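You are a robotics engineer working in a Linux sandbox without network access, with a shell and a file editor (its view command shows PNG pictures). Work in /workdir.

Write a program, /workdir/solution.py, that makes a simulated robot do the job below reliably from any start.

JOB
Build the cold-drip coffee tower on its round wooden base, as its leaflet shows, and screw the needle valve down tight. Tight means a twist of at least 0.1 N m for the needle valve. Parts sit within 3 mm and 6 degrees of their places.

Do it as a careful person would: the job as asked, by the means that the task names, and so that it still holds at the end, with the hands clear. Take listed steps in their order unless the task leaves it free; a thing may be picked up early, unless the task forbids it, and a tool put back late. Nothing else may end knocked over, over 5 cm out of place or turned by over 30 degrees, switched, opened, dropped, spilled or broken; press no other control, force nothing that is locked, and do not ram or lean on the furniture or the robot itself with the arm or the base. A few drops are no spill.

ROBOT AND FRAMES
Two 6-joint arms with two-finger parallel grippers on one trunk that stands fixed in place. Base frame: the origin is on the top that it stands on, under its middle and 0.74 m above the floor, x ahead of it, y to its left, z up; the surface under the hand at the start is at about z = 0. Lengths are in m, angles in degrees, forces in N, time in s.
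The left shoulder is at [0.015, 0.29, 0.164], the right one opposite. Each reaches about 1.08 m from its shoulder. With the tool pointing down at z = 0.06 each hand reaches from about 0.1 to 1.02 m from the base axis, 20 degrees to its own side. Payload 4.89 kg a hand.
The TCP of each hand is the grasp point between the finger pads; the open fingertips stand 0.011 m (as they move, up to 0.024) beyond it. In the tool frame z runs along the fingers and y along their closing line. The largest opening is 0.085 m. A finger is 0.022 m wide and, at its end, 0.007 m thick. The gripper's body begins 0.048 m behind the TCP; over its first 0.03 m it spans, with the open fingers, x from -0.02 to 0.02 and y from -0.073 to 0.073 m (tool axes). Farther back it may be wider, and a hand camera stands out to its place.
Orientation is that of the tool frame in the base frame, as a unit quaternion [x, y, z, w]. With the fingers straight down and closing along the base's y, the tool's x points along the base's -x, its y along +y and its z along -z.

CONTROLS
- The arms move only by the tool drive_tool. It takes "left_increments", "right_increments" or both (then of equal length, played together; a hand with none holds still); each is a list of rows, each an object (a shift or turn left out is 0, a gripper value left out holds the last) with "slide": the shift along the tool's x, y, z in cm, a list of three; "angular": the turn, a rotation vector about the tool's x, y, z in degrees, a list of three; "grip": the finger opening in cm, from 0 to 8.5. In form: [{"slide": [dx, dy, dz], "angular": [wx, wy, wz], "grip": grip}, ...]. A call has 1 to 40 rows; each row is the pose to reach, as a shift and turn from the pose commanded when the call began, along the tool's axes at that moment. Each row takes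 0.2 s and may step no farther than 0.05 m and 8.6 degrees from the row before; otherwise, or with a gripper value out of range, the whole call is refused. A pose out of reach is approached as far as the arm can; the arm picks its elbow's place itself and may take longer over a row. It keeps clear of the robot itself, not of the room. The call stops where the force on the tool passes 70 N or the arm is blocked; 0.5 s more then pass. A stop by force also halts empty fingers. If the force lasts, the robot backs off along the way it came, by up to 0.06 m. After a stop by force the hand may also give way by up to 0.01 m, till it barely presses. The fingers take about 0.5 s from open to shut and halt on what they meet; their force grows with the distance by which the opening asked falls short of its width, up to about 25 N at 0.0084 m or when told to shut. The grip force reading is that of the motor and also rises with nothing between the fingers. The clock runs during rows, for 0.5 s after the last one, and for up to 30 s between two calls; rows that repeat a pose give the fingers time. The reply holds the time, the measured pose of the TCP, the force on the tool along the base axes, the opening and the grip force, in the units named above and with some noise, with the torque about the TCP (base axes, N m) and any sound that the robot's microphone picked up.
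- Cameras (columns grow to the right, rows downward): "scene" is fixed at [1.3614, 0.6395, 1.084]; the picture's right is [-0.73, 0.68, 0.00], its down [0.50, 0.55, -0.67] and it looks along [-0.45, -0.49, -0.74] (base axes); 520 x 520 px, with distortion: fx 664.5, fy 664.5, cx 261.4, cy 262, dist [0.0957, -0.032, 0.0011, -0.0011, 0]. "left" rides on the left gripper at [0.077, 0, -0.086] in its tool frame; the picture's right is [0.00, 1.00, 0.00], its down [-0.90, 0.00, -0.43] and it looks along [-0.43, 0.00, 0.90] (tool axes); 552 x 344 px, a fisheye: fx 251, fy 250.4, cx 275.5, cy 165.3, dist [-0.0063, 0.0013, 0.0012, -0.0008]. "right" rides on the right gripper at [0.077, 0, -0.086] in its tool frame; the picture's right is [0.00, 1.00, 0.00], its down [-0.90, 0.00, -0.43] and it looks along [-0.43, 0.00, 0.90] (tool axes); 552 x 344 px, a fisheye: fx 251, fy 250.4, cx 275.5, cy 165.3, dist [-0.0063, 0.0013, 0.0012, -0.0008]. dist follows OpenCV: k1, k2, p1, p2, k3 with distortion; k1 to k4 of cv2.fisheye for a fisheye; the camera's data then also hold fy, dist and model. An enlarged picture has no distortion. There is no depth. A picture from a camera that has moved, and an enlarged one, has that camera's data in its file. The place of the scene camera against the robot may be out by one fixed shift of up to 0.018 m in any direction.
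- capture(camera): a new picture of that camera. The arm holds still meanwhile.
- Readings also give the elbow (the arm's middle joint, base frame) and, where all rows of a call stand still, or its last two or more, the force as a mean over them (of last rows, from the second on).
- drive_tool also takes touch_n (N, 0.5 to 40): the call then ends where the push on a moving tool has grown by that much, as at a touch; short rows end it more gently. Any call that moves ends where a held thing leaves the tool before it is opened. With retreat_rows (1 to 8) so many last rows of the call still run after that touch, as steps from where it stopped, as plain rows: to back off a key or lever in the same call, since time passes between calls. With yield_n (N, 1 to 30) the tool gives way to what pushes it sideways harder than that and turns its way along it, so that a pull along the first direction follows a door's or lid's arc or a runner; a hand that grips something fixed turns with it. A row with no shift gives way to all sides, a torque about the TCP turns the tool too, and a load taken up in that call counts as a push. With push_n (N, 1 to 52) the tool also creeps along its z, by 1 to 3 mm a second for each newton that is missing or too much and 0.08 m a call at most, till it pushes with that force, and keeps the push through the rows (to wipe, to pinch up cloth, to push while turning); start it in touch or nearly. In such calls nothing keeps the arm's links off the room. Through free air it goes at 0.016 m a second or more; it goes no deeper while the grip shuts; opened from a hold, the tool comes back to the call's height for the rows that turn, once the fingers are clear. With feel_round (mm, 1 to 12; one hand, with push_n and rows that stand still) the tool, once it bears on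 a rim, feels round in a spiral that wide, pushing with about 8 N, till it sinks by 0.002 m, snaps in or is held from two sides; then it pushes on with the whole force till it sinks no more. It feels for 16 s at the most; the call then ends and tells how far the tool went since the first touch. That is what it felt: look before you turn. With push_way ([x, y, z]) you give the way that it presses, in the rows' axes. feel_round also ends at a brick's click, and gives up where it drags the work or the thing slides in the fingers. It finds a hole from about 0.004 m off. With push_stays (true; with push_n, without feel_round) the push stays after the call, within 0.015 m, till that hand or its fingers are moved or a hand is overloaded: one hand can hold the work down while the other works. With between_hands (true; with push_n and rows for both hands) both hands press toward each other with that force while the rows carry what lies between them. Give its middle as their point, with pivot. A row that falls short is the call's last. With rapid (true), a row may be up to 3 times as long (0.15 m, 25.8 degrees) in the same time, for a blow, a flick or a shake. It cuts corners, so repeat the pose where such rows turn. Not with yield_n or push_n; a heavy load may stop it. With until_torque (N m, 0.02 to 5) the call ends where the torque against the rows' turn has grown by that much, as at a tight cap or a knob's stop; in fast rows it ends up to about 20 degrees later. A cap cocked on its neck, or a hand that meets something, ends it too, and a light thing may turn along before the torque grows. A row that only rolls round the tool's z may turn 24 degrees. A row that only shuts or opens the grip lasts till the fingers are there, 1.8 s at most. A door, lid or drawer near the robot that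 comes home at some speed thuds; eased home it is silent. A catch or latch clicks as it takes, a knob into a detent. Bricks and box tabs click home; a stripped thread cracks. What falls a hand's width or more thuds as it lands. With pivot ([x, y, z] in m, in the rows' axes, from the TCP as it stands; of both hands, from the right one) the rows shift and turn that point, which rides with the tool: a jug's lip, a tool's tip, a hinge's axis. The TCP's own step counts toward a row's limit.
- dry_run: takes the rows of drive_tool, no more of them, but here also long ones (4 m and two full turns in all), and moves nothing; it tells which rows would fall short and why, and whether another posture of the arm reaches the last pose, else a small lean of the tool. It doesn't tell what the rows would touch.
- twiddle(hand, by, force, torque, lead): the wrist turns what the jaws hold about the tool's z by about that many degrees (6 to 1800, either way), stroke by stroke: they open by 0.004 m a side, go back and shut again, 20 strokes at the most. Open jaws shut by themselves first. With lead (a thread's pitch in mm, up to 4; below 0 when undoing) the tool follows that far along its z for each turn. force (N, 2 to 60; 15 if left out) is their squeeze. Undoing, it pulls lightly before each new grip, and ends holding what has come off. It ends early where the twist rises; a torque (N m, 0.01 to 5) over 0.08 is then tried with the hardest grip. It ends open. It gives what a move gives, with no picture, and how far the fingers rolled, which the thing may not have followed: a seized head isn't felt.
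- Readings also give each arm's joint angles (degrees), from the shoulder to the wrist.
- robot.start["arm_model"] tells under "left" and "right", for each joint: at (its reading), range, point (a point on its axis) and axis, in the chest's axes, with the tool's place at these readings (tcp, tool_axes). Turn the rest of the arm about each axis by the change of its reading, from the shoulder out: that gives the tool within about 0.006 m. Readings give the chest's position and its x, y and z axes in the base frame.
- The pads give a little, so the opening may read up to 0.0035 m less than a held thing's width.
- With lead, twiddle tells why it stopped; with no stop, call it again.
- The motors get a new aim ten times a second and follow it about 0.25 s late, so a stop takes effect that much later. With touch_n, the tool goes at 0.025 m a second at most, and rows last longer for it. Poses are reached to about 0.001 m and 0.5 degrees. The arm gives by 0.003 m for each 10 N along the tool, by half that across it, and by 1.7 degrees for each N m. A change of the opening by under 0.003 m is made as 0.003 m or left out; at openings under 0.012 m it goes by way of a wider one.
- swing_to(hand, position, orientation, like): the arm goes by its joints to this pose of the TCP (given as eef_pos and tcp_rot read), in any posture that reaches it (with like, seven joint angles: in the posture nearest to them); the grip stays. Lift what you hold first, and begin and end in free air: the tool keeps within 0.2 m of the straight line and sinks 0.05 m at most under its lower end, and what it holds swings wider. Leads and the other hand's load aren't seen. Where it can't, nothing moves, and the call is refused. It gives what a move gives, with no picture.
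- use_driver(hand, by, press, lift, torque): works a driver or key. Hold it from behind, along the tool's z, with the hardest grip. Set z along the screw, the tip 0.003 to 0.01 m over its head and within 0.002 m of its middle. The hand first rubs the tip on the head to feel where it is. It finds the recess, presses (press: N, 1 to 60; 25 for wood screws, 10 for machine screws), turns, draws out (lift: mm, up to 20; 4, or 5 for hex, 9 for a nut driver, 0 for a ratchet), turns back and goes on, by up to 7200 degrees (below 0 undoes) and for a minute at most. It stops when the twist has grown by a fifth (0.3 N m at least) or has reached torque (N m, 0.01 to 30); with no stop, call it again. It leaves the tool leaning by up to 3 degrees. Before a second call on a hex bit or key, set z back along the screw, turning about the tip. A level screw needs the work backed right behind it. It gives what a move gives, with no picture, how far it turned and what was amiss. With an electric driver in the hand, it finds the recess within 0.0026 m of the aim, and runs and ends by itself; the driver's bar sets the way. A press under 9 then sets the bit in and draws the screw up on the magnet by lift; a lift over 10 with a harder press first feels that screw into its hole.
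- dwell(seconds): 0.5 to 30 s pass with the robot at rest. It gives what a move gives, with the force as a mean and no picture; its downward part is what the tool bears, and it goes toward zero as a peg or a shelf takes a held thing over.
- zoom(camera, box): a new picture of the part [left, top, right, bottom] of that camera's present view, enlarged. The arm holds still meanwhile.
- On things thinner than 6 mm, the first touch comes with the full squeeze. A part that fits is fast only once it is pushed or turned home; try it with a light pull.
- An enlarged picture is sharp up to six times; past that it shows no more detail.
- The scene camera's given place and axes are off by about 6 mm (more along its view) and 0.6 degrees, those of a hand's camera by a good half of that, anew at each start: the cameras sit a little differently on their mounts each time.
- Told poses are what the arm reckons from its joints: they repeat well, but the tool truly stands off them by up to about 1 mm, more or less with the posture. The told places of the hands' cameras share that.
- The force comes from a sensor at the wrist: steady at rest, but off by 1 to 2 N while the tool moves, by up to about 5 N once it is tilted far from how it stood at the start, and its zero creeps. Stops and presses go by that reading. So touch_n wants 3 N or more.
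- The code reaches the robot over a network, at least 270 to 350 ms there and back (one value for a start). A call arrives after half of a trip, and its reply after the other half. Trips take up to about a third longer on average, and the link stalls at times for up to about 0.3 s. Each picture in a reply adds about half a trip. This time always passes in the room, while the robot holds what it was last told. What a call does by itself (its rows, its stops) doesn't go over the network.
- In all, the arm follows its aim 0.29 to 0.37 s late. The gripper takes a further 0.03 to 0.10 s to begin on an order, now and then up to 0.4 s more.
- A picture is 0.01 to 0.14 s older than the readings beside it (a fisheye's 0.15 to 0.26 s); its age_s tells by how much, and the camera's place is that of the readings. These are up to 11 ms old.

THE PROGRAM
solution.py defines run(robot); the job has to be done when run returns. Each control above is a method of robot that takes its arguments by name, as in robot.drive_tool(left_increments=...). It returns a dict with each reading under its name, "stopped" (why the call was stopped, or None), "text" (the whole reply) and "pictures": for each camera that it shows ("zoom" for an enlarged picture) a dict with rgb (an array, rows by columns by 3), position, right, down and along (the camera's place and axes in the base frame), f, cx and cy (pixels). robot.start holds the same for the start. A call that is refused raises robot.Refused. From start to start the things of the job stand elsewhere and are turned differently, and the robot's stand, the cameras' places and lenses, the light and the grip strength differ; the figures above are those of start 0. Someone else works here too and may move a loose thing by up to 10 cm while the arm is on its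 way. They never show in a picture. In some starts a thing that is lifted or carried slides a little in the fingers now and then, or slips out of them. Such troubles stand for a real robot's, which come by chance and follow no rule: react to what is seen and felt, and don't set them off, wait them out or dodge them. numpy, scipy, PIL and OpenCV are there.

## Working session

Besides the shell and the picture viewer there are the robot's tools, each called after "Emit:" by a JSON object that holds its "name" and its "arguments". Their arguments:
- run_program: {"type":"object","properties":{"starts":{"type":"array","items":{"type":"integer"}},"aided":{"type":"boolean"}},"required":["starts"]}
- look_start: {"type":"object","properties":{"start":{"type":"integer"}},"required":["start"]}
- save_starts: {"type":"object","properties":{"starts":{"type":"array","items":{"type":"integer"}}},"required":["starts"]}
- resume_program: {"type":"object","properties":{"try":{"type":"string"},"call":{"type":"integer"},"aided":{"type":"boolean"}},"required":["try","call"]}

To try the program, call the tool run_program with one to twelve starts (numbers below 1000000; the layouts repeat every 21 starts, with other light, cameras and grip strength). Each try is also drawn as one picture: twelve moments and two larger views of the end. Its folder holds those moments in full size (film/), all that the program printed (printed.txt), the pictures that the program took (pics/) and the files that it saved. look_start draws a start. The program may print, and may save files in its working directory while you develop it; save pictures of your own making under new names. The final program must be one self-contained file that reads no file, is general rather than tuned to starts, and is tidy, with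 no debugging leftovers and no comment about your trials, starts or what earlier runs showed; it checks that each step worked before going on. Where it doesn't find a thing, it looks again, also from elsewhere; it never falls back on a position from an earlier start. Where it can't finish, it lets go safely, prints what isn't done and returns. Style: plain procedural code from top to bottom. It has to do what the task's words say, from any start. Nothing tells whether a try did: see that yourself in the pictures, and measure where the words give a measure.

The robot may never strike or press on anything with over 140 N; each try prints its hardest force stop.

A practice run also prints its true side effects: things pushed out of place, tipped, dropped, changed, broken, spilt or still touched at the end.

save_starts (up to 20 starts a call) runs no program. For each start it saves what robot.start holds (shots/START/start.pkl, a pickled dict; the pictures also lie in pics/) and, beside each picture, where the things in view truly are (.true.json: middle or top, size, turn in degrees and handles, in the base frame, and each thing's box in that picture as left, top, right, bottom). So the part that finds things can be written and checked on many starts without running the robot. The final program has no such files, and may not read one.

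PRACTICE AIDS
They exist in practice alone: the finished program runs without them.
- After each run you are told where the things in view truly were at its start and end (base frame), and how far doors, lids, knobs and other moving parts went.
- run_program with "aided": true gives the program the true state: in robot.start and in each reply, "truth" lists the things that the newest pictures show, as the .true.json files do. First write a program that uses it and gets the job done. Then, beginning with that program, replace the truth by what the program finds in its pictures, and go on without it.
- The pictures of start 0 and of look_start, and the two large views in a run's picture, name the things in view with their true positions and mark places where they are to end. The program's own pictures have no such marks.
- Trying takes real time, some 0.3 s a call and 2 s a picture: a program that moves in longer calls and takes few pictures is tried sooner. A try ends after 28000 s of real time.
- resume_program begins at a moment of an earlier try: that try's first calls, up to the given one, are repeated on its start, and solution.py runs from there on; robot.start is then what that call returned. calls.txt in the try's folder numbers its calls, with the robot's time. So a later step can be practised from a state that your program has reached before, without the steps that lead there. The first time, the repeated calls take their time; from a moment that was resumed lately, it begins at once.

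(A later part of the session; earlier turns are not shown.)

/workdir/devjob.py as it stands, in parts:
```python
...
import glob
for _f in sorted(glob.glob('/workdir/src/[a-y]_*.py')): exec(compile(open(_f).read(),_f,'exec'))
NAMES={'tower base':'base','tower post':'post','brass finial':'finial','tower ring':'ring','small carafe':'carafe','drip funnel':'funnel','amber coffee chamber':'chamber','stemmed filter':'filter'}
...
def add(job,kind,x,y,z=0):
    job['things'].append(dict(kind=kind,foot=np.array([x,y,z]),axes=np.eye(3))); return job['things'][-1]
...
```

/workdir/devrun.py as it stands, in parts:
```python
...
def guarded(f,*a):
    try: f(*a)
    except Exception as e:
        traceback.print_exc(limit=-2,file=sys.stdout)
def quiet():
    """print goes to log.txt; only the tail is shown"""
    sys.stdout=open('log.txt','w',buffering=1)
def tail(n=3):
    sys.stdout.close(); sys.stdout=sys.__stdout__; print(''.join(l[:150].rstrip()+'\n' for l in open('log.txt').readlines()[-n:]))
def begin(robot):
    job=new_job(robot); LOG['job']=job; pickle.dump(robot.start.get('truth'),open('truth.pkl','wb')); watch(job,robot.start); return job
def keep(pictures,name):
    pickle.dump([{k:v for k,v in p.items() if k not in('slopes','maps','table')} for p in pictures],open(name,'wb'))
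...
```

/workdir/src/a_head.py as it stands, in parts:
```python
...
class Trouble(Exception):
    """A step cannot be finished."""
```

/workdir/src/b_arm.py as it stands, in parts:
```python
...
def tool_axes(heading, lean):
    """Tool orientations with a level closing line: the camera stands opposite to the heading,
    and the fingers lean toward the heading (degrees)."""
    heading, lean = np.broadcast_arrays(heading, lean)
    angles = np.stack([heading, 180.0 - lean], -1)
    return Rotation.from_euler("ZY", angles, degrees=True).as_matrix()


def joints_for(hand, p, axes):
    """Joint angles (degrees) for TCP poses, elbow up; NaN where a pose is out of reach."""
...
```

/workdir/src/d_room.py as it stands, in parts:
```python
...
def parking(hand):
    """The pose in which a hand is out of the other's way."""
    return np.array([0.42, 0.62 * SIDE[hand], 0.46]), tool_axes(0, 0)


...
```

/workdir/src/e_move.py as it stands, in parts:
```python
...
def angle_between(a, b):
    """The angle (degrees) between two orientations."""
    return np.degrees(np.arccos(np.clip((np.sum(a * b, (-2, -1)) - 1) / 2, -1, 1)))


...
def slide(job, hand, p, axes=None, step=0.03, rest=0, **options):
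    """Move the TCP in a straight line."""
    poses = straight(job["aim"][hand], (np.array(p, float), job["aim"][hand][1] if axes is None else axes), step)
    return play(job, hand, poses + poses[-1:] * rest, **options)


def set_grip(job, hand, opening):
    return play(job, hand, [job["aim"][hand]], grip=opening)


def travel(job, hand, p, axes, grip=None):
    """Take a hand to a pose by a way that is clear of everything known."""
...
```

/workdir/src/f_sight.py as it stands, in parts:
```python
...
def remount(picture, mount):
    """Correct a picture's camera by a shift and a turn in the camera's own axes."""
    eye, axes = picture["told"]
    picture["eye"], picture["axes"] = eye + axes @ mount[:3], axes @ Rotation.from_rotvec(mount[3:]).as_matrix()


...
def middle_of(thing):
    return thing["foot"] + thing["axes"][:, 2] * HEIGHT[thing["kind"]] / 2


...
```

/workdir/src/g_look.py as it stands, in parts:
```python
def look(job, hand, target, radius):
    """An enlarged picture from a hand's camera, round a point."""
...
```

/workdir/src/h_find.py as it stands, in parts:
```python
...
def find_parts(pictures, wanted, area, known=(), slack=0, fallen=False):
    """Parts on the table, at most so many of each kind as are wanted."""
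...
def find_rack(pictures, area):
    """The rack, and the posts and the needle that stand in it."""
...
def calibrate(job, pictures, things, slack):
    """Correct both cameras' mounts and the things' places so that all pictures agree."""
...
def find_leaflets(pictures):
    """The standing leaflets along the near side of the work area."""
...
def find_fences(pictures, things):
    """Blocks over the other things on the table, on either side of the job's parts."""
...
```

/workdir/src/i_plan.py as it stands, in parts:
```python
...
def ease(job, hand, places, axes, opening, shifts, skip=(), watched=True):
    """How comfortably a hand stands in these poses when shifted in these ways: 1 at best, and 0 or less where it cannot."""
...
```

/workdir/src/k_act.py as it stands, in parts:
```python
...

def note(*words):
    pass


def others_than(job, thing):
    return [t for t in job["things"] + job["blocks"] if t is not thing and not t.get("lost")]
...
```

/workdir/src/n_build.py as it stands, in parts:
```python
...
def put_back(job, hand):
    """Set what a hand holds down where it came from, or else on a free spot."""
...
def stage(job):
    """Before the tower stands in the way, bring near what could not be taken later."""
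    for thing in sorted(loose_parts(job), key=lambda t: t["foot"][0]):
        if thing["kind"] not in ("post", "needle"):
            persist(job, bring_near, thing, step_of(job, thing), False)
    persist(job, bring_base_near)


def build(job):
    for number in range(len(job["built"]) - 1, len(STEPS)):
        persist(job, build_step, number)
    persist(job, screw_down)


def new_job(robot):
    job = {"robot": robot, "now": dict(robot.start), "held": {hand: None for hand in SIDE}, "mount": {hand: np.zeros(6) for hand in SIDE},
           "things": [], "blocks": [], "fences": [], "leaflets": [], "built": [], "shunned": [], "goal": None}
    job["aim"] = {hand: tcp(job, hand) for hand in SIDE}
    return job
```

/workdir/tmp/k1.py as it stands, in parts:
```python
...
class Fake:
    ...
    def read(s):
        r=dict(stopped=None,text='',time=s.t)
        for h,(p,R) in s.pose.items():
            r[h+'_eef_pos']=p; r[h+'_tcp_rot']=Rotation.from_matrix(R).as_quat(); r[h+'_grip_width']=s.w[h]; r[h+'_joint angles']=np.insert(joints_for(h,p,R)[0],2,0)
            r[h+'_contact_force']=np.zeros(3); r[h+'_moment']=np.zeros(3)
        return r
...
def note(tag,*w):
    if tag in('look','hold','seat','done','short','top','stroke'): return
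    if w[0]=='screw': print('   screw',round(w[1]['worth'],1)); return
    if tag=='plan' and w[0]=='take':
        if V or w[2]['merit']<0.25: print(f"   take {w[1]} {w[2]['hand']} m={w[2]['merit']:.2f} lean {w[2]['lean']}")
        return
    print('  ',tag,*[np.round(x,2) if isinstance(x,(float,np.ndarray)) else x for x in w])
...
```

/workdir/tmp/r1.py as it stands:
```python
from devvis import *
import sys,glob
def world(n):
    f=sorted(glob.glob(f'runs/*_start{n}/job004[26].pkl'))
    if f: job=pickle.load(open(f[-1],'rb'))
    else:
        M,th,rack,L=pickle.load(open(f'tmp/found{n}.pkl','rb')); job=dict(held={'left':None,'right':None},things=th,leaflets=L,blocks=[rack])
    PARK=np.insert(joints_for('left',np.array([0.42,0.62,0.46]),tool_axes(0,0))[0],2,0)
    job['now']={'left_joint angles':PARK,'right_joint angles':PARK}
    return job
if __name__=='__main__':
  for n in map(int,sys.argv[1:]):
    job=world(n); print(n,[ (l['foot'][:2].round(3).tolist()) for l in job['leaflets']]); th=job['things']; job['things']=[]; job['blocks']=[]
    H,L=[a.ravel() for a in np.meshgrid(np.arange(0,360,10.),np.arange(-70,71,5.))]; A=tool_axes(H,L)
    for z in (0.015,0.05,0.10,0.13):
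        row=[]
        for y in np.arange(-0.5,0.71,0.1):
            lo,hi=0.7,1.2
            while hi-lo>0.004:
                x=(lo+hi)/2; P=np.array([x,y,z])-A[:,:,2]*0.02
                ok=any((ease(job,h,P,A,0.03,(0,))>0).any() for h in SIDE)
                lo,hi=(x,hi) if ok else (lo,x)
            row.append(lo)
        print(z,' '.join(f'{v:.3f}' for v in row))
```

```bash
cd /workdir; cat > src/j_survey.py <<'EOF'

# ---------------------------------------------------------------- the first look round

LEAFLETS = 4


def park(job, hand):
    """Take a hand out of the other's way."""
    if np.linalg.norm(tcp(job, hand)[0] - parking(hand)[0]) > 0.01:
        travel(job, hand, *parking(hand))


def look_round(job, offset):
    """Pictures of the work area, and higher ones of the leaflets, from a safe height."""
    job["blocks"] = [{"foot": np.array([0.8, 0, 0]), "axes": np.eye(3), "block": (0.8, 2.4, 0.27)}]
    low, high = [], []
    for hand, low_places, high_places in (("right", (-0.08, -0.2, -0.35), (-0.15, -0.45, -0.75)), ("left", (0.1, 0.3, 0.5), (0.75, 0.45, 0.15))):
        park(job, OTHER[hand])
        for y, (x, heading, lean) in zip(np.add(low_places, offset * SIDE[hand]), ((0.76, -115, -12), (0.78, 0, 3), (0.77, 150, -12))):
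            travel(job, hand, np.array([x, y, 0.37]), tool_axes(heading * SIDE[hand], lean), grip=0.085)
            low += [look(job, hand, np.array([ahead, y + aside, 0]), 0.16) for ahead in (0.75, 0.96) for aside in (-0.12, 0.12)]
        for y in high_places:
            travel(job, hand, np.array([0.55 - offset, y, 0.53]), tool_axes(0, -5))
            high.append(look(job, hand, np.array([0.55, y, 0.15]), 0.4))
    job["blocks"] = []
    return low, high


def make_out(job, low, high):
    """Find the parts and the leaflets in these pictures; tells the kinds of which parts are missing."""
    marks = find_parts(low, {kind: COUNTS[kind] for kind in ("base", "ring", "funnel", "filter", "lid", "chamber")}, WORK_AREA, slack=2)
    for slack in (5, 1.5):
        calibrate(job, low, marks, slack)
    rack, things = find_rack(low, WORK_AREA)
    if rack is None:
        return ["post", "needle"]
    job["blocks"] = [rack]
    things += find_parts(low, {kind: count for kind, count in COUNTS.items() if kind != "finial"}, WORK_AREA, things)
    things += find_parts(low, {"finial": COUNTS["finial"]}, WORK_AREA, things, fallen=True)
    calibrate(job, low, things, 1.0)
    for picture in high:
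        remount(picture, job["mount"][picture["hand"]])
    job["things"], job["leaflets"], job["fences"] = things, find_leaflets(high), find_fences(low, things)
    return [kind for kind, count in COUNTS.items() if sum(t["kind"] == kind for t in things) < count]


def survey(job):
    """Look round, from other places again if need be, till all is found; gives the pictures of the work area."""
    for hand in SIDE:
        slide(job, hand, tcp(job, hand)[0] * [1, 1, 0] + 0.42 * UP)
    low, high = [], []
    for offset in (0.0, 0.06, 0.11):
        low, high = (new + old[:len(new)] for new, old in zip(look_round(job, offset), (low, high)))
        missing = make_out(job, low, high)
        note("survey", missing, len(job["leaflets"]))
        if not missing and len(job["leaflets"]) >= LEAFLETS:
            break
    if missing:
        raise Trouble("parts cannot be found: " + ", ".join(missing))
    job["built"] = [t for t in job["things"] if t["kind"] == "base"]
    return low


def learn_mounts(job, pictures):
    """Close looks at the base from several sides show exactly how each camera sits."""
    base = job["built"][0]
    headings, leans = (a.ravel() for a in np.meshgrid(np.arange(0, 360, 10.0), np.arange(-60, 21, 5.0)))
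    axes = tool_axes(headings, leans)
    places = base["foot"] + 0.085 * UP - 0.02 * axes[:, :, 0]
    for hand in ("left", "right"):
        park(job, OTHER[hand])
        merit = ease(job, hand, places, axes, 0.085, [0 * UP, -0.02 * UP]) - 0.006 * abs(leans + 10)
        chosen = []
        while len(chosen) < 3 and merit.max() > 0:
            chosen.append(merit.argmax())
            merit[angle_between(axes, axes[chosen[-1]]) < 85] = 0
        for k in sorted(chosen, key=lambda k: joints_for(hand, places[k], axes[k])[0, 5]):
            travel(job, hand, places[k], axes[k])
            pictures = pictures + [look(job, hand, middle_of(base), 0.085)]
    for slack in (1.5, 0.5):
        calibrate(job, pictures, job["things"], slack)
EOF
cat > src/o_run.py <<'EOF'


def leave(job, hand):
    """Set down what a hand still holds, at worst by lowering it till it touches, and take the hand away."""
    try:
        if job["held"][hand] is not None:
            put_back(job, hand)
    except Trouble:
        if job["held"][hand] is not None:
            top, job["held"][hand] = job["aim"][hand][0], None
            slide(job, hand, top * [1, 1, 0], step=0.004, touch_n=4)
            set_grip(job, hand, job["now"][hand + "_grip_width"] + 0.007)
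            slide(job, hand, top, step=0.012)
    park(job, hand)


def run(robot):
    job = new_job(robot)
    try:
        learn_mounts(job, survey(job))
        stage(job)
        build(job)
        print("The tower is built and the needle valve is tight.")
    except Trouble as trouble:
        undone = [f"setting the {kind}" for kind, _, _ in STEPS[max(len(job["built"]) - 1, 0):]] + ["tightening the needle valve"]
        print(f"Stopped because {trouble}. Not done: {', '.join(undone)}.")
    for hand in SIDE:
        try:
            leave(job, hand)
        except Trouble as trouble:
            print(f"The {hand} hand is not parked: {trouble}.")
EOF
cat > mk.py <<'EOF'
"""concatenate src into solution.py (dev hooks stripped)"""
import glob,re,sys
s=''.join(open(f).read() for f in sorted(glob.glob('/workdir/src/[a-y]_*.py')))
s=s.replace('def note(*words):\n    pass\n\n\n','')
s=re.sub(r'(?m)^ +note\(.*\n','',s)
s=re.sub(r'\n{4,}','\n\n\n',s)
s=re.sub(r'(?<!\n)\n\n(# -{20})',r'\n\n\n\1',s)
open(sys.argv[1] if len(sys.argv)>1 else '/workdir/solution.py','w').write(s)
compile(s,'s','exec'); print(s.count('\n'),'lines')
EOF
cat > stub.py <<'EOF'
import sys; sys.path.insert(0,'/workdir')
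from devrun import *
def go(robot):
    job=begin(robot); low=survey(job); keep(low,'low.pkl'); note('plan','surveyed')
    learn_mounts(job,low); del low; note('plan','learnt'); stage(job); note('plan','staged'); build(job); print('DONE',LOG['calls'],job['now']['time'],time.process_time())
def run(robot):
    quiet(); guarded(go,robot); tail(1)
EOF
./py mk.py tmp/sol.py; cp stub.py solution.py
(timeout 1500 ./py -m cProfile -o tmp/prof1 tmp/k1.py 19 > tmp/k_a.txt 2>&1 &) ; cat py
```

```text
1754 lines
#!/bin/bash
cd /workdir; export OMP_NUM_THREADS=1 OPENBLAS_NUM_THREADS=1; PYTHONPATH=/workdir:$PYTHONPATH exec python3 "$@"
```

Emit:
{"name": "run_program", "arguments": {"starts": [16,15,8], "aided": true}}

```text
start 16: the program ran to its end; ended at 1160 s after 598 calls; force stops 0; side effects: dt low2 is still touched; picture: runs/034_start16/film.png
truly, at the start (base frame, m): tower base middle [0.87, 0.14, 0.01], turned 90.0 degrees; tower post middle [0.783, -0.043, 0.07], turned 90.0 degrees; tower post middle [0.737, -0.169, 0.07], turned 90.0 degrees; tower post middle [0.737, -0.127, 0.07], turned 90.0 degrees; tower post middle [0.737, -0.085, 0.07], turned 90.0 degrees; tower post middle [0.737, -0.043, 0.07], turned 90.0 degrees; tower post middle [0.737, -0.001, 0.07], turned 90.0 degrees; brass finial middle [0.827, -0.006, 0.013], turned 56.0 degrees; brass finial middle [0.841, -0.095, 0.013], turned -106.0 degrees; brass finial middle [0.913, -0.115, 0.013], turned 15.0 degrees; tower ring middle [0.952, 0.497, 0.01], turned -100.0 degrees; tower ring middle [0.779, 0.489, 0.01], turned 3.0 degrees; small carafe middle [0.858, 0.353, 0.036], turned -98.0 degrees; drip funnel middle [0.985, 0.272, 0.009], turned 5.0 degrees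; amber coffee chamber middle [0.899, 0.264, 0.033], turned -3.0 degrees; stemmed filter middle [0.751, 0.15, 0.027], turned 10.0 degrees
truly, at the end (base frame, m): tower base middle [0.87, 0.14, 0.01], turned 90.0 degrees; tower post middle [0.783, -0.039, 0.07], turned 91.0 degrees; tower post middle [0.739, -0.165, 0.124], turned 135.0 degrees; tower post middle [0.897, 0.093, 0.068], turned 120.0 degrees; tower post middle [0.738, -0.082, 0.07], turned 91.0 degrees; tower post middle [0.737, -0.04, 0.07], turned 91.0 degrees; tower post middle [0.737, 0.002, 0.07], turned 91.0 degrees; brass finial middle [0.77, 0.239, 0.013], turned 67.0 degrees; brass finial middle [0.841, -0.095, 0.013], turned -106.0 degrees; brass finial middle [0.836, -0.222, 0.009], turned -50.0 degrees; tower ring middle [0.952, 0.497, 0.01], turned -100.0 degrees; tower ring middle [0.779, 0.489, 0.01], turned 3.0 degrees; small carafe middle [0.87, 0.14, 0.052], turned -98.0 degrees; drip funnel middle [0.869, 0.14, 0.09], turned 5.0 degrees; amber coffee chamber middle [0.899, 0.264, 0.033], turned -3.0 degrees; stemmed filter middle [0.751, 0.15, 0.027], turned 10.0 degrees
devjob.Trouble: no clear way for the left hand

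start 15: the program ran to its end; ended at 789 s after 434 calls; force stops 0; side effects: dt valve is still touched; picture: runs/034_start15/film.png
truly, at the start (base frame, m): tower base middle [0.794, 0.226, 0.01], turned -100.0 degrees; tower post middle [0.783, 0.057, 0.07], turned 90.0 degrees; tower post middle [0.737, -0.069, 0.07], turned 90.0 degrees; tower post middle [0.737, -0.027, 0.07], turned 90.0 degrees; tower post middle [0.737, 0.015, 0.07], turned 90.0 degrees; tower post middle [0.737, 0.057, 0.07], turned 90.0 degrees; tower post middle [0.737, 0.099, 0.07], turned 90.0 degrees; brass finial middle [0.825, -0.024, 0.013], turned -68.0 degrees; brass finial middle [0.739, -0.163, 0.013], turned -170.0 degrees; brass finial middle [0.953, 0.086, 0.013], turned -20.0 degrees; tower ring middle [0.96, 0.5, 0.01], turned -168.0 degrees; tower ring middle [0.784, 0.538, 0.01], turned 89.0 degrees; small carafe middle [0.792, 0.4, 0.036], turned 111.0 degrees; drip funnel middle [0.901, 0.359, 0.009], turned 102.0 degrees; amber coffee chamber middle [1.019, 0.257, 0.033], turned 166.0 degrees; stemmed filter middle [1.018, 0.124, 0.027], turned 166.0 degrees
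truly, at the end (base frame, m): tower base middle [0.794, 0.226, 0.01], turned -100.0 degrees; tower post middle [0.784, 0.057, 0.07], turned 90.0 degrees; tower post middle [0.737, -0.069, 0.07], turned 90.0 degrees; tower post middle [0.737, -0.027, 0.07], turned 90.0 degrees; tower post middle [0.738, 0.015, 0.07], turned 90.0 degrees; tower post middle [0.738, 0.057, 0.07], turned 90.0 degrees; tower post middle [0.738, 0.099, 0.07], turned 90.0 degrees; brass finial middle [0.768, -0.302, 0.013], turned -92.0 degrees; brass finial middle [0.739, -0.163, 0.013], turned -170.0 degrees; brass finial middle [0.82, 0.67, 0.013], turned 159.0 degrees; tower ring middle [0.96, 0.5, 0.01], turned -168.0 degrees; tower ring middle [0.784, 0.538, 0.01], turned 89.0 degrees; small carafe middle [0.792, 0.4, 0.036], turned 111.0 degrees; drip funnel middle [0.901, 0.359, 0.009], turned 102.0 degrees; amber coffee chamber middle [1.019, 0.257, 0.033], turned 166.0 degrees; stemmed filter middle [1.018, 0.124, 0.027], turned 166.0 degrees
devjob.Trouble: the needle does not go home

start 8: the program ran to its end; ended at 3743 s after 1451 calls; force stops 0; side effects: none; picture: runs/034_start8/film.png
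truly, at the start (base frame, m): tower base middle [0.859, 0.176, 0.01], turned -89.0 degrees; tower post middle [0.727, 0.001, 0.07], turned 91.0 degrees; tower post middle [0.684, -0.127, 0.07], turned 91.0 degrees; tower post middle [0.683, -0.085, 0.07], turned 91.0 degrees; tower post middle [0.682, -0.043, 0.07], turned 91.0 degrees; tower post middle [0.681, -0.001, 0.07], turned 91.0 degrees; tower post middle [0.68, 0.041, 0.07], turned 91.0 degrees; brass finial middle [0.799, -0.153, 0.013], turned 8.0 degrees; brass finial middle [1.002, -0.106, 0.013], turned 39.0 degrees; brass finial middle [0.871, -0.155, 0.013], turned -6.0 degrees; tower ring middle [0.922, 0.504, 0.01], turned 176.0 degrees; tower ring middle [0.755, 0.535, 0.01], turned -86.0 degrees; small carafe middle [0.793, 0.315, 0.036], turned 59.0 degrees; drip funnel middle [0.934, 0.303, 0.009], turned -88.0 degrees; amber coffee chamber middle [0.729, 0.418, 0.033], turned -178.0 degrees; stemmed filter middle [0.714, 0.182, 0.027], turned -59.0 degrees
truly, at the end (base frame, m): tower base middle [0.859, 0.176, 0.01], turned -89.0 degrees; tower post middle [0.83, 0.223, 0.183], turned 93.0 degrees; tower post middle [0.914, 0.177, 0.068], turned 143.0 degrees; tower post middle [0.833, 0.128, 0.068], turned 93.0 degrees; tower post middle [0.83, 0.223, 0.068], turned 92.0 degrees; tower post middle [0.914, 0.178, 0.182], turned -36.0 degrees; tower post middle [0.833, 0.128, 0.182], turned 42.0 degrees; brass finial middle [0.914, 0.178, 0.254], turned 140.0 degrees; brass finial middle [0.868, -0.107, 0.009], turned 148.0 degrees; brass finial middle [0.834, 0.128, 0.254], turned -144.0 degrees; tower ring middle [0.859, 0.176, 0.125], turned 152.0 degrees; tower ring middle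 [0.859, 0.176, 0.24], turned 152.0 degrees; small carafe middle [0.858, 0.176, 0.052], turned 61.0 degrees; drip funnel middle [0.858, 0.175, 0.09], turned -86.0 degrees; amber coffee chamber middle [0.859, 0.176, 0.14], turned -127.0 degrees; stemmed filter middle [0.859, 0.176, 0.138], turned 12.0 degrees
devjob.Trouble: the finial is out of reach
```

```bash
cd /workdir; cat tmp/k_a.txt | tail -30; grep -v '@call' runs/034_start16/log.txt | cut -c1-190 | grep -v 'drive . touch_n\|^      [0-9]* drive .  z' | head -150
```

```text
   plan relocate filter 0.77 [870. 280.   0.] [0. 0. 1.]
   plan pull funnel left [0.94] [140.] [-12.] [-56.57  56.57]
   plan pull funnel left [1.] [100.] [0.] [-14.14  14.14]
   plan pull sieve right [0.27] [210.] [-24.] [-28.98   7.76]
   plan pull sieve right [0.8] [220.] [-24.] [-28.98  -7.76]
   plan pull sieve right [0.88] [230.] [-24.] [-28.98  -7.76]
   plan pull sieve right [0.94] [180.] [-12.] [-25.98 -15.  ]
   plan pull sieve right [0.98] [290.] [0.] [-25.98 -15.  ]
   plan pull sieve right [0.98] [210.] [0.] [-9.66 -2.59]
   staged 96 s
   plan relocate finial 0.82 [ 770. -380.    0.] [0. 0. 1.]
   plan relocate lid 0.37 [ 730. -380.    0.] [0. 0. 1.]
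   TROUBLE the finial is out of reach
   TROUBLE the finial is out of reach
   TROUBLE the finial is out of reach
   TROUBLE the finial is out of reach
   TROUBLE the finial is out of reach
   TROUBLE the finial is out of reach
   TROUBLE the finial is out of reach
   TROUBLE the finial is out of reach
Traceback (most recent call last):
  File "/workdir/src/n_build.py", line 74, in build
    persist(job, build_step, number)
    ~~~~~~~^^^^^^^^^^^^^^^^^^^^^^^^^
  File "/workdir/src/n_build.py", line 29, in persist
    return action(job, *arguments)
  File "/workdir/src/n_build.py", line 54, in build_step
    raise Trouble(f"the {seat['kind']} is out of reach")
devjob.Trouble: the finial is out of reach
   built 15 calls 432 t 728 cpu 892
  survey [] 4
plan surveyed
plan learnt
plan take needle merit=0.996 hand=left number=23 turn=40 opening=0.036 lean=-5 shallow=0
  001 look needle agree 0.57 view 0.87 d=[2.1 -0.6 -0.2] rot=[-0.7 -1.6 0.0] at [782.0 -1.0 5.6]
plan pull finial left [1.0] [140.0] [0.0] [0.0 20.0]
  002 hold needle agree 0.68 view 0.88 d=[-1.1 1.6 -1.0] rot=[0.5 1.0 0.0] at [826.0 9.2 38.3]
  003 look finial agree 0.76 view 1.00 d=[0.1 0.5 0.3] rot=[0.0 0.0 0.0] at [827.4 -4.8 0.3]
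  TRUTH @65 finial now at [825 14 13]
  004 look finial agree 0.72 view 1.00 d=[-1.8 0.2 0.2] rot=[0.0 0.0 0.0] at [825.6 15.5 0.2]
plan pull finial left [1.0] [30.0] [0.0] [0.0 20.0]
  005 hold needle agree 0.67 view 0.91 d=[-1.6 -0.6 0.6] rot=[-1.0 0.4 -0.0] at [824.1 28.5 39.4]
  006 look finial agree 0.73 view 1.00 d=[-0.3 0.1 -0.2] rot=[0.0 0.0 0.0] at [825.3 15.5 -0.2]
  TRUTH @74 finial now at [828 35 13]
  007 look finial agree 0.76 view 0.74 d=[2.5 0.3 -0.4] rot=[0.0 0.0 0.0] at [827.8 35.4 -0.4]
plan pull finial left [1.0] [30.0] [0.0] [-2.6 9.7]
  008 hold needle agree 0.69 view 0.91 d=[-0.3 0.2 -0.1] rot=[0.0 0.0 -0.0] at [824.0 47.8 39.1]
  009 look finial agree 0.73 view 1.00 d=[-0.2 -0.2 -0.4] rot=[0.0 0.0 0.0] at [827.5 35.2 -0.4]
  TRUTH @83 finial now at [826 45 13]
  010 look finial agree 0.73 view 0.64 d=[1.1 0.4 -0.4] rot=[0.0 0.0 0.0] at [826.0 45.4 -0.4]
  011 hold needle agree 0.67 view 0.92 d=[-0.4 -0.2 -0.2] rot=[-0.2 0.1 -0.0] at [782.0 -1.0 40.0]
  short [-0.1 0.1 -0.1] 0
  012 done needle agree 0.65 view 0.87 d=[0.5 0.4 -0.2] rot=[-4.3 -0.4 -0.0] at [782.5 -0.6 5.6]
plan relocate finial 0.9361 [770.0 240.0 0.0] [0.0 0.0 1.0]
plan take finial merit=0.996 hand=left number=23 turn=0 opening=0.032 lean=-5 shallow=0
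  013 look finial agree 0.76 view 1.00 d=[-0.4 0.2 0.2] rot=[0.0 0.0 0.0] at [825.7 45.6 0.2]
  014 hold finial agree 0.69 view 0.85 d=[0.4 0.7 0.3] rot=[0.3 -1.6 -0.0] at [770.0 241.0 34.2]
  short [0.3 -0.1 0.5] 0
  TRUTH @107 finial now at [770 239 13]
  015 done finial agree 0.74 view 1.00 d=[-0.3 0.1 -0.2] rot=[0.2 0.0 0.0] at [769.7 240.1 -0.2]
plan take needle merit=0.936 hand=right number=23 turn=20 opening=0.036 lean=-5 shallow=0
  016 look needle agree 0.65 view 0.86 d=[2.2 1.5 0.2] rot=[-3.1 -1.1 -0.0] at [784.3 0.4 6.0]
plan pull finial right [0.9] [140.0] [-12.0] [-14.1 -14.1]
  017 hold needle agree 0.69 view 0.90 d=[2.0 -0.4 0.7] rot=[-0.7 -1.7 0.1] at [908.6 -125.7 39.7]
  018 look finial agree 0.77 view 1.00 d=[-0.9 0.3 0.9] rot=[0.0 0.0 0.0] at [912.2 -115.1 0.9]
  TRUTH @122 finial now at [890 -129 9]
  019 look finial agree 0.41 view 0.88 d=[-10.3 1.7 3.0] rot=[0.0 0.0 0.0] at [887.5 -127.8 3.0]
plan pull finial right [0.9] [130.0] [-12.0] [-10.0 -17.3]
  020 hold needle agree 0.73 view 0.92 d=[0.0 -0.3 -0.2] rot=[0.0 0.1 -0.0] at [882.5 -141.9 39.1]
  021 look finial agree 0.34 view 1.00 d=[-2.0 -0.9 -0.0] rot=[0.0 0.0 0.0] at [885.5 -128.6 -0.0]
  search finial 2 [885.2 -128.9 0.0] [0.0 0.0 1.0]
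plan pull finial right [0.9] [120.0] [-12.0] [-10.0 -17.3]
  022 hold needle agree 0.71 view 0.89 d=[-0.3 -0.5 0.0] rot=[-0.1 -0.1 -0.0] at [882.0 -144.1 38.2]
  023 look finial agree 0.40 view 1.00 d=[-1.3 -0.0 -7.7] rot=[0.0 0.0 0.0] at [883.9 -128.9 -7.7]
  TRUTH @139 finial now at [891 -135 9]
  TRUTH @140 finial now at [903 -148 9]
  024 look finial agree 0.01 view 0.97 d=[0.4 0.4 -0.0] rot=[0.0 0.0 0.0] at [874.1 -146.1 -0.0]
  search finial 2 None None
  search finial 4 [912.2 -137.5 9.0] [-0.7 -0.7 0.0]
plan pull finial right [0.9] [130.0] [-12.0] [-7.5 -13.0]
  025 hold needle agree 0.66 view 0.89 d=[-0.1 0.1 0.1] rot=[-0.0 0.0 -0.0] at [899.3 -154.9 29.5]
  026 look finial agree 0.62 view 0.81 d=[-0.3 -0.6 -2.2] rot=[0.0 -0.0 -3.0] at [911.9 -138.1 6.8]
  TRUTH @159 finial now at [904 -157 9]
  027 look finial agree 0.69 view 0.93 d=[8.9 2.5 -3.9] rot=[0.0 -0.0 -5.4] at [913.2 -148.8 5.1]
plan pull finial right [0.9] [130.0] [-12.0] [-5.2 -19.3]
  028 hold needle agree 0.65 view 0.91 d=[0.3 0.6 -0.2] rot=[0.0 0.0 -0.0] at [902.2 -165.0 29.7]
  029 look finial agree 0.66 view 0.77 d=[0.5 0.2 -2.3] rot=[0.0 -0.0 -0.1] at [913.6 -148.7 6.7]
  TRUTH @168 finial now at [903 -174 9]
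  030 look finial agree 0.68 view 1.00 d=[2.5 2.7 -2.7] rot=[-0.0 0.0 4.2] at [911.2 -164.5 6.3]
plan pull finial right [1.0] [130.0] [0.0] [-0.0 -20.0]
  031 hold needle agree 0.66 view 0.90 d=[-0.3 -0.3 0.2] rot=[0.0 0.0 0.0] at [900.5 -180.5 30.8]
  032 look finial agree 0.70 view 0.85 d=[-0.3 0.9 -3.0] rot=[-0.0 0.0 0.3] at [910.8 -163.6 6.0]
  TRUTH @177 finial now at [902 -182 9]
  033 look finial agree 0.65 view 1.00 d=[-0.3 11.5 -4.3] rot=[0.0 -0.0 -3.7] at [910.6 -172.7 4.7]
plan pull finial right [1.0] [190.0] [0.0] [-3.9 -14.5]
  034 hold needle agree 0.68 view 0.90 d=[-0.6 -0.3 0.1] rot=[-0.1 -0.0 -0.0] at [898.1 -188.6 29.8]
  035 look finial agree 0.70 view 0.92 d=[0.5 -1.8 -2.5] rot=[0.0 -0.0 -0.0] at [911.0 -174.5 6.5]
  TRUTH @187 finial now at [900 -195 9]
  036 look finial agree 0.71 view 0.84 d=[2.4 0.1 -2.8] rot=[0.0 -0.0 -7.7] at [909.5 -189.1 6.2]
  037 hold needle agree 0.67 view 0.92 d=[-0.1 0.3 -0.4] rot=[0.1 -0.0 0.0] at [784.4 1.8 40.0]
  short [-0.0 -0.3 15.8] 0
  038 hold needle agree 0.68 view 0.91 d=[-0.2 -0.1 0.4] rot=[-0.0 -0.0 -0.0] at [784.0 -0.6 40.0]
  short [0.0 0.5 16.4] 0
  039 hold needle agree 0.68 view 0.93 d=[0.0 -0.3 -0.0] rot=[-0.1 0.2 -0.0] at [783.9 1.1 39.2]
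  short [1.1 0.0 16.1] 0
  040 hold needle agree 0.67 view 0.93 d=[0.1 0.0 -0.3] rot=[-0.0 -0.1 0.0] at [785.2 -0.5 39.3]
  short [-2.0 0.6 15.8] 0
  041 hold needle agree 0.69 view 0.93 d=[-0.4 -0.2 0.5] rot=[-0.0 0.1 -0.0] at [784.3 0.7 39.8]
  short [-0.2 1.2 16.5] 0
  042 hold needle agree 0.67 view 0.90 d=[0.4 -0.0 -0.3] rot=[-0.0 0.1 -0.0] at [784.0 0.4 39.2]
  short [-0.1 -1.5 13.9] 0
  TROUBLE the needle does not go home
  043 hold needle agree 0.70 view 0.91 d=[-1.8 -2.2 0.1] rot=[-1.6 1.3 -0.1] at [783.5 -2.8 39.7]
  044 hold needle agree 0.67 view 0.92 d=[3.8 -1.6 -1.6] rot=[-0.9 -2.1 0.1] at [788.6 -1.6 38.9]
  short [-0.3 0.2 16.2] 0
  045 hold needle agree 0.72 view 0.92 d=[0.3 -0.2 -0.1] rot=[-0.1 -0.1 0.0] at [784.5 0.7 39.7]
  short [-0.1 -0.3 16.2] 0
  046 hold needle agree 0.71 view 0.92 d=[-0.2 0.2 0.2] rot=[0.0 -0.1 0.0] at [783.1 0.8 39.8]
  short [1.3 -0.3 16.3] 0
  047 hold needle agree 0.71 view 0.90 d=[0.4 -0.3 -0.4] rot=[-0.1 0.0 -0.0] at [785.2 0.7 39.3]
  short [-1.0 0.5 0.1] 0
  048 done needle agree 0.62 view 0.86 d=[-1.0 0.1 0.5] rot=[-3.4 -1.7 0.0] at [783.3 0.5 6.3]
plan take needle merit=0.996 hand=right number=23 turn=0 opening=0.036 lean=-5 shallow=0
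  049 look needle agree 0.61 view 0.86 d=[-2.7 2.5 0.5] rot=[-2.2 -0.4 -0.0] at [781.6 3.0 6.3]
plan pull finial right [1.0] [150.0] [0.0] [-19.3 -5.2]
  050 hold needle agree 0.66 view 0.92 d=[1.9 -1.7 -0.2] rot=[-1.0 -1.2 -0.0] at [892.8 -200.4 29.6]
  051 look finial agree 0.70 view 0.87 d=[-0.3 3.1 -6.2] rot=[-0.0 0.0 0.0] at [909.2 -186.1 2.8]
  TRUTH @285 finial now at [881 -203 9]
  052 look finial agree 0.71 view 0.94 d=[0.7 -3.4 -2.7] rot=[-0.0 0.0 0.4] at [890.7 -194.6 6.3]
plan pull finial right [1.0] [90.0] [0.0] [-19.3 -5.2]
  053 hold needle agree 0.67 view 0.92 d=[-0.2 -0.1 0.6] rot=[-0.1 0.0 -0.0] at [871.7 -203.1 30.6]
  054 look finial agree 0.60 view 0.97 d=[2.1 1.2 -3.2] rot=[0.0 -0.0 -0.1] at [892.8 -193.4 5.8]
  TRUTH @294 finial now at [863 -209 9]
  055 look finial agree 0.71 view 1.00 d=[0.9 -1.7 -3.6] rot=[0.0 -0.0 -1.9] at [874.9 -200.2 5.4]
plan pull finial right [1.0] [0.0] [0.0] [-17.3 -10.0]
  056 hold needle agree 0.75 view 0.89 d=[0.6 -0.7 0.1] rot=[-0.1 -0.2 0.0] at [855.9 -212.5 29.9]
  057 look finial agree 0.61 view 0.88 d=[2.1 -1.9 -2.3] rot=[0.0 -0.0 -0.2] at [877.0 -202.0 6.7]
  TRUTH @303 finial now at [847 -218 9]
  058 look finial agree 0.61 view 1.00 d=[0.6 0.1 -2.7] rot=[0.0 -0.0 -1.1] at [860.2 -212.0 6.3]
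plan pull finial right [1.0] [0.0] [0.0] [-10.0 0.0]
  059 hold needle agree 0.75 view 0.89 d=[0.0 0.2 -0.0] rot=[0.0 0.1 -0.0] at [841.5 -218.9 30.0]
  060 look finial agree 0.60 view 0.85 d=[0.3 0.1 -2.2] rot=[0.0 -0.0 -0.4] at [860.4 -211.9 6.8]
  TRUTH @312 finial now at [843 -216 9]
  061 look finial agree 0.59 view 1.00 d=[4.9 4.4 -2.6] rot=[-0.0 0.0 10.7] at [855.1 -207.5 6.4]
plan pull finial right [1.0] [0.0] [0.0] [-7.1 -7.1]
  062 hold needle agree 0.77 view 0.89 d=[-0.1 -0.0 0.2] rot=[0.1 -0.1 -0.0] at [838.2 -221.8 30.2]
  063 look finial agree 0.59 view 0.91 d=[0.3 -0.1 -2.7] rot=[0.0 -0.0 -0.0] at [855.4 -207.6 6.3]
  TRUTH @321 finial now at [836 -222 9]
  064 look finial agree 0.61 view 1.00 d=[-0.6 0.5 -2.8] rot=[-0.0 0.0 0.2] at [848.1 -213.9 6.2]
  065 hold needle agree 0.72 view 0.90 d=[-0.1 -0.5 -0.5] rot=[-0.1 0.0 0.0] at [781.9 3.4 39.5]
  short [0.3 -0.6 16.3] 0
  066 hold needle agree 0.74 view 0.88 d=[-0.1 -0.2 0.2] rot=[0.1 -0.0 0.0] at [780.5 2.9 39.8]
  short [0.9 0.0 14.4] 0
  067 hold needle agree 0.72 view 0.89 d=[-0.2 0.5 0.0] rot=[-0.0 0.0 -0.0] at [781.2 3.1 39.8]
  TRUTH @345 post now at [738 -165 70]
  TRUTH @345 post now at [738 -123 70]
  TRUTH @345 post now at [737 -81 70]
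  short [1.3 0.0 0.8] 0
  068 done needle agree 0.65 view 0.88 d=[1.7 -0.4 0.5] rot=[-2.5 -1.4 -0.0] at [783.2 2.6 6.3]
plan relocate vessel 0.9542 [760.0 320.0 0.0] [0.0 0.0 1.0]
plan take vessel merit=0.446 hand=left number=67 turn=140 opening=0.073 lean=-30 shallow=1
  069 look vessel agree 0.61 view 1.00 d=[-0.3 0.7 -1.9] rot=[0.0 0.0 0.0] at [934.6 -13.2 -1.9]
  070 hold vessel agree 0.62 view 0.98 d=[0.5 0.5 -1.8] rot=[0.1 -0.2 0.1] at [761.3 321.2 32.2]
  short [0.0 -0.7 -2.0] 0
  071 done vessel agree 0.61 view 1.00 d=[-0.9 0.4 -0.8] rot=[0.6 0.4 -0.0] at [759.1 320.4 -0.8]
plan take needle merit=0.954 hand=right number=21 turn=260 opening=0.036 lean=-15 shallow=0
  072 look needle agree 0.58 view 0.87 d=[0.7 1.2 0.1] rot=[-0.8 -1.3 0.0] at [782.3 4.2 5.9]
plan pull lid right [1.0] [270.0] [0.0] [-20.7 77.3]
  073 hold needle agree 0.70 view 0.95 d=[-2.2 0.6 0.6] rot=[0.4 1.8 0.0] at [934.3 -116.3 28.4]
  074 look lid agree 0.75 view 1.00 d=[0.7 -0.2 1.9] rot=[0.0 0.0 0.0] at [945.6 -145.8 1.9]
  075 look lid agree 0.71 view 0.75 d=[0.6 0.0 1.9] rot=[0.0 0.0 0.0] at [925.4 -68.2 1.9]
plan pull lid right [1.0] [270.0] [0.0] [-40.0 69.3]
  076 hold needle agree 0.66 view 0.97 d=[0.0 -0.1 -0.3] rot=[0.1 0.0 0.0] at [910.3 -42.2 29.2]
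  077 look lid agree 0.73 view 0.99 d=[0.2 0.2 1.8] rot=[0.0 0.0 0.0] at [925.6 -68.0 1.8]
  078 look lid agree 0.71 view 0.71 d=[0.3 0.3 1.5] rot=[0.0 0.0 0.0] at [885.8 1.8 1.5]
plan pull lid right [1.0] [260.0] [0.0] [-10.6 10.6]
  079 hold needle agree 0.63 view 0.97 d=[-0.1 -0.0 -0.0] rot=[-0.0 0.0 -0.0] at [864.6 22.6 29.0]
  080 look lid agree 0.76 view 0.99 d=[0.0 0.1 2.3] rot=[0.0 0.0 0.0] at [885.8 1.9 2.3]
  081 look lid agree 0.72 view 0.74 d=[0.7 -0.5 1.7] rot=[0.0 0.0 0.0] at [875.3 12.6 1.7]
plan pull lid right [1.0] [320.0] [0.0] [0.0 5.0]
```

```bash
cd /workdir; cat > lg.sh <<'EOF'
#!/bin/bash
# lg.sh run from to : compact log
grep -v '@call' runs/$1/log.txt | grep -v 'drive . touch_n\|^      [0-9]* drive .  z' | sed 's/ rot=\[-\?0.0 -\?0.0 -\?0.0\]//; s/agree //; s/view //' | cut -c1-170 | sed -n "$2,$3p"
EOF
chmod +x lg.sh; ./lg.sh 034_start16 151 260
```

```text
  082 hold needle 0.64 0.93 d=[-0.4 -0.1 0.2] rot=[0.1 0.1 0.0] at [874.6 42.8 29.4]
  083 look lid 0.63 0.52 d=[-0.1 -0.4 0.9] at [875.2 12.2 0.9]
  084 look lid 0.71 0.70 d=[0.1 0.4 1.4] at [875.3 17.3 1.4]
  085 hold needle 0.66 0.94 d=[-0.4 -0.9 -0.3] rot=[0.1 0.0 0.0] at [782.9 3.6 39.3]
  TRUTH @412 post now at [736 3 70]
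  short [-0.2 -0.5 0.3] 0
  086 done needle 0.63 0.88 d=[-0.1 -2.0 0.4] rot=[-2.1 -1.5 -0.0] at [782.2 2.2 6.2]
plan relocate lid 0.6357 [820.0 270.0 0.0] [0.0 0.0 1.0]
plan take lid merit=0.739 hand=left number=21 turn=130 opening=0.0726 lean=-15 shallow=0
  087 look lid 0.75 1.00 d=[0.9 1.0 0.6] at [876.2 18.2 0.6]
  088 hold lid 0.71 0.97 d=[-0.3 1.1 0.6] rot=[-0.8 -0.9 -0.0] at [819.5 271.2 34.5]
  short [0.2 -0.2 0.8] 0
  089 done lid 0.73 1.00 d=[0.8 -0.1 0.5] rot=[-0.4 -0.3 0.0] at [820.8 269.9 0.5]
plan staged
plan take carafe merit=0.996 hand=left number=23 turn=0 opening=0.06 lean=-5 shallow=0
  090 look carafe 0.55 1.00 d=[0.3 -0.5 -1.1] at [858.3 354.3 -1.1]
  091 hold carafe 0.60 0.91 d=[-0.4 1.0 -0.6] rot=[0.0 -0.2 -0.0] at [870.5 141.8 33.7]
  092 seat base 0.54 0.61 d=[-0.6 -0.1 0.4] rot=[0.0 0.0 0.1] at [869.6 140.9 0.4]
  short [-0.4 0.2 -1.7] 0
  TRUTH @443 carafe now at [870 140 52]
  093 done carafe 0.60 1.00 d=[0.5 0.1 -1.7] rot=[-0.0 -0.4 -0.0] at [870.3 141.0 15.3]
plan take funnel merit=0.43 hand=left number=19 turn=150 opening=0.068 lean=-25 shallow=0
  094 look funnel 0.83 1.00 d=[-0.9 -0.0 0.9] at [984.9 273.5 0.9]
  095 hold funnel 0.71 0.91 d=[0.8 1.1 1.2] rot=[0.7 1.1 0.0] at [871.4 141.9 104.1]
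  096 seat carafe 0.75 0.13 d=[-0.0 0.4 -0.2] at [869.8 141.3 16.8]
  short [-0.3 -0.4 0.2] 0
  TRUTH @458 funnel now at [869 139 90]
  097 done funnel 0.80 1.00 d=[-0.7 -0.4 -0.2] rot=[0.4 1.0 0.0] at [869.1 140.5 81.8]
plan take post merit=0.975 hand=left number=22 turn=70 opening=0.029 lean=-10 shallow=0
  098 look post 0.54 1.00 d=[0.8 4.4 -0.5] at [737.7 -122.5 12.5]
  099 hold post 0.63 0.87 d=[0.2 -0.4 -0.8] rot=[-0.2 -0.0 -0.0] at [897.7 93.2 33.3]
  100 seat base 0.50 0.49 d=[0.0 -0.1 0.4] rot=[0.0 0.0 -0.5] at [869.8 140.9 0.4]
  short [0.6 -0.4 7.3] 0
  101 hold post 0.63 0.87 d=[0.5 -0.0 -0.2] rot=[-0.4 -0.3 0.0] at [896.0 94.3 33.3]
  102 seat base 0.51 0.48 d=[0.0 0.3 0.4] rot=[0.0 0.0 0.2] at [869.8 141.2 0.4]
  short [0.4 -0.3 -0.6] 0
  TRUTH @482 post now at [897 93 68]
  103 done post 0.69 1.00 d=[0.8 -0.4 0.3] at [897.5 93.8 10.8]
plan take post merit=0.458 hand=left number=23 turn=130 opening=0.029 lean=-5 shallow=0
  104 look post 0.61 0.96 d=[1.5 4.5 0.5] at [738.3 -164.6 13.5]
  TROUBLE no clear way for the left hand
  105 hold post 0.58 0.90 d=[0.7 0.6 -0.6] rot=[-0.4 0.0 -0.0] at [738.3 -164.1 66.8]
  106 hold post 0.55 0.90 d=[-0.2 0.3 -0.2] rot=[-0.1 -0.1 -0.0] at [738.0 -165.0 46.5]
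  short [-0.1 0.3 -0.6] 0
  107 done post 0.59 0.93 d=[0.3 0.2 0.2] at [738.6 -164.4 13.2]
plan take post merit=0.458 hand=left number=23 turn=120 opening=0.029 lean=-5 shallow=0
  108 look post 0.59 0.97 d=[0.1 -0.0 0.2] at [738.4 -164.6 13.2]
  TROUBLE no clear way for the left hand
  109 hold post 0.56 0.89 d=[0.3 1.0 -0.4] rot=[-0.1 0.0 -0.0] at [738.5 -164.3 66.9]
  110 hold post 0.56 0.91 d=[0.5 0.1 -0.4] rot=[-0.1 -0.1 0.0] at [739.3 -164.8 46.4]
  short [0.1 0.5 -0.8] 0
  111 done post 0.60 0.94 d=[0.1 0.3 0.3] rot=[-0.0 -0.1 -0.0] at [738.4 -164.3 13.3]
plan take post merit=0.458 hand=left number=23 turn=110 opening=0.029 lean=-5 shallow=0
  112 look post 0.58 0.97 d=[-0.0 0.2 0.3] at [738.3 -164.4 13.3]
  TROUBLE no clear way for the left hand
  113 hold post 0.58 0.88 d=[-0.2 0.2 -0.7] rot=[-0.2 0.2 -0.0] at [738.1 -163.9 67.3]
  114 hold post 0.54 0.90 d=[0.5 0.3 -0.2] rot=[-0.0 -0.1 0.0] at [738.3 -163.8 47.3]
  short [0.2 -0.3 -1.1] 0
  115 done post 0.60 0.93 d=[-0.1 0.0 -0.0] rot=[0.0 -0.1 0.0] at [738.2 -164.3 13.0]
plan take post merit=0.458 hand=left number=23 turn=100 opening=0.029 lean=-5 shallow=0
  116 look post 0.57 0.97 d=[0.0 -0.1 0.3] at [738.4 -164.5 13.3]
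  TROUBLE no clear way for the left hand
  117 hold post 0.57 0.89 d=[0.2 0.2 -0.6] rot=[-0.3 0.1 -0.0] at [738.7 -164.1 67.4]
  118 hold post 0.55 0.91 d=[0.3 0.6 0.0] rot=[-0.1 -0.3 0.0] at [738.9 -163.5 46.3]
  short [-0.1 0.3 -1.0] 0
  119 done post 0.58 0.93 d=[0.8 -0.3 -0.0] rot=[-0.1 -0.1 0.0] at [739.1 -164.7 13.0]
plan take post merit=0.458 hand=left number=23 turn=90 opening=0.029 lean=-5 shallow=0
  120 look post 0.57 0.96 d=[0.7 -0.3 0.2] at [739.0 -164.8 13.2]
  TROUBLE no clear way for the left hand
  121 hold post 0.57 0.89 d=[0.5 0.7 -0.8] rot=[-0.2 0.0 -0.0] at [739.1 -164.4 67.1]
  122 hold post 0.55 0.90 d=[0.3 -0.2 -0.5] rot=[-0.1 -0.1 0.0] at [738.8 -165.1 46.2]
  short [-0.1 -0.4 -1.0] 0
  123 done post 0.59 0.94 d=[0.2 -0.5 0.1] rot=[-0.0 -0.1 0.0] at [739.2 -165.3 13.1]
plan take post merit=0.448 hand=left number=22 turn=40 opening=0.029 lean=-10 shallow=0
  124 look post 0.56 1.00 d=[0.0 -0.3 -0.2] at [739.0 -165.1 12.8]
  TROUBLE no clear way for the left hand
  125 hold post 0.54 0.87 d=[0.2 0.1 -0.8] rot=[-0.2 0.2 -0.0] at [738.4 -164.1 66.8]
  126 hold post 0.57 0.91 d=[1.3 -0.0 -0.5] rot=[-0.0 -0.2 0.0] at [739.7 -164.9 45.9]
  short [0.6 0.0 4.1] 0.004
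  127 done post 0.50 1.00 d=[0.4 -0.0 0.4] rot=[-0.0 -0.1 0.0] at [739.4 -165.1 13.4]
plan take post merit=0.448 hand=left number=22 turn=40 opening=0.029 lean=-10 shallow=0
  128 look post 0.60 1.00 d=[0.0 0.0 0.1] at [739.1 -165.0 13.1]
  TROUBLE no clear way for the left hand
  129 hold post 0.58 0.89 d=[0.6 0.7 -0.5] rot=[-0.2 -0.1 -0.0] at [739.4 -164.0 66.8]
  130 hold post 0.51 0.87 d=[-0.9 -0.0 -0.6] rot=[-0.2 0.0 -0.0] at [737.9 -164.6 46.2]
  short [-0.1 -0.4 3.7] 0.004
  131 done post 0.60 1.00 d=[-0.2 0.5 -0.4] at [738.9 -164.5 12.6]
plan take post merit=0.432 hand=left number=25 turn=250 opening=0.029 lean=5 shallow=0
  132 look post 0.66 0.92 d=[-0.2 0.7 0.1] at [738.9 -164.4 13.1]
  TROUBLE no clear way for the left hand
Traceback (most recent call last):
  File "/workdir/src/k_act.py", line 188, in hover
    travel(job, hand, places[best] + (seat["depth"] + 0.014 + rise) * UP, axes[best], grip)
    ~~~~~~^^^^^^^^^^^^^^^^^^^^^^^^^^^^^^^^^^^^^^^^^^^^^^^^^^^^^^^^^^^^^^^^^^^^^^^^^^^^^^^^^
  File "/workdir/src/e_move.py", line 78, in travel
    raise Trouble(f"no clear way for the {hand} hand")
devjob.Trouble: no clear way for the left hand
```

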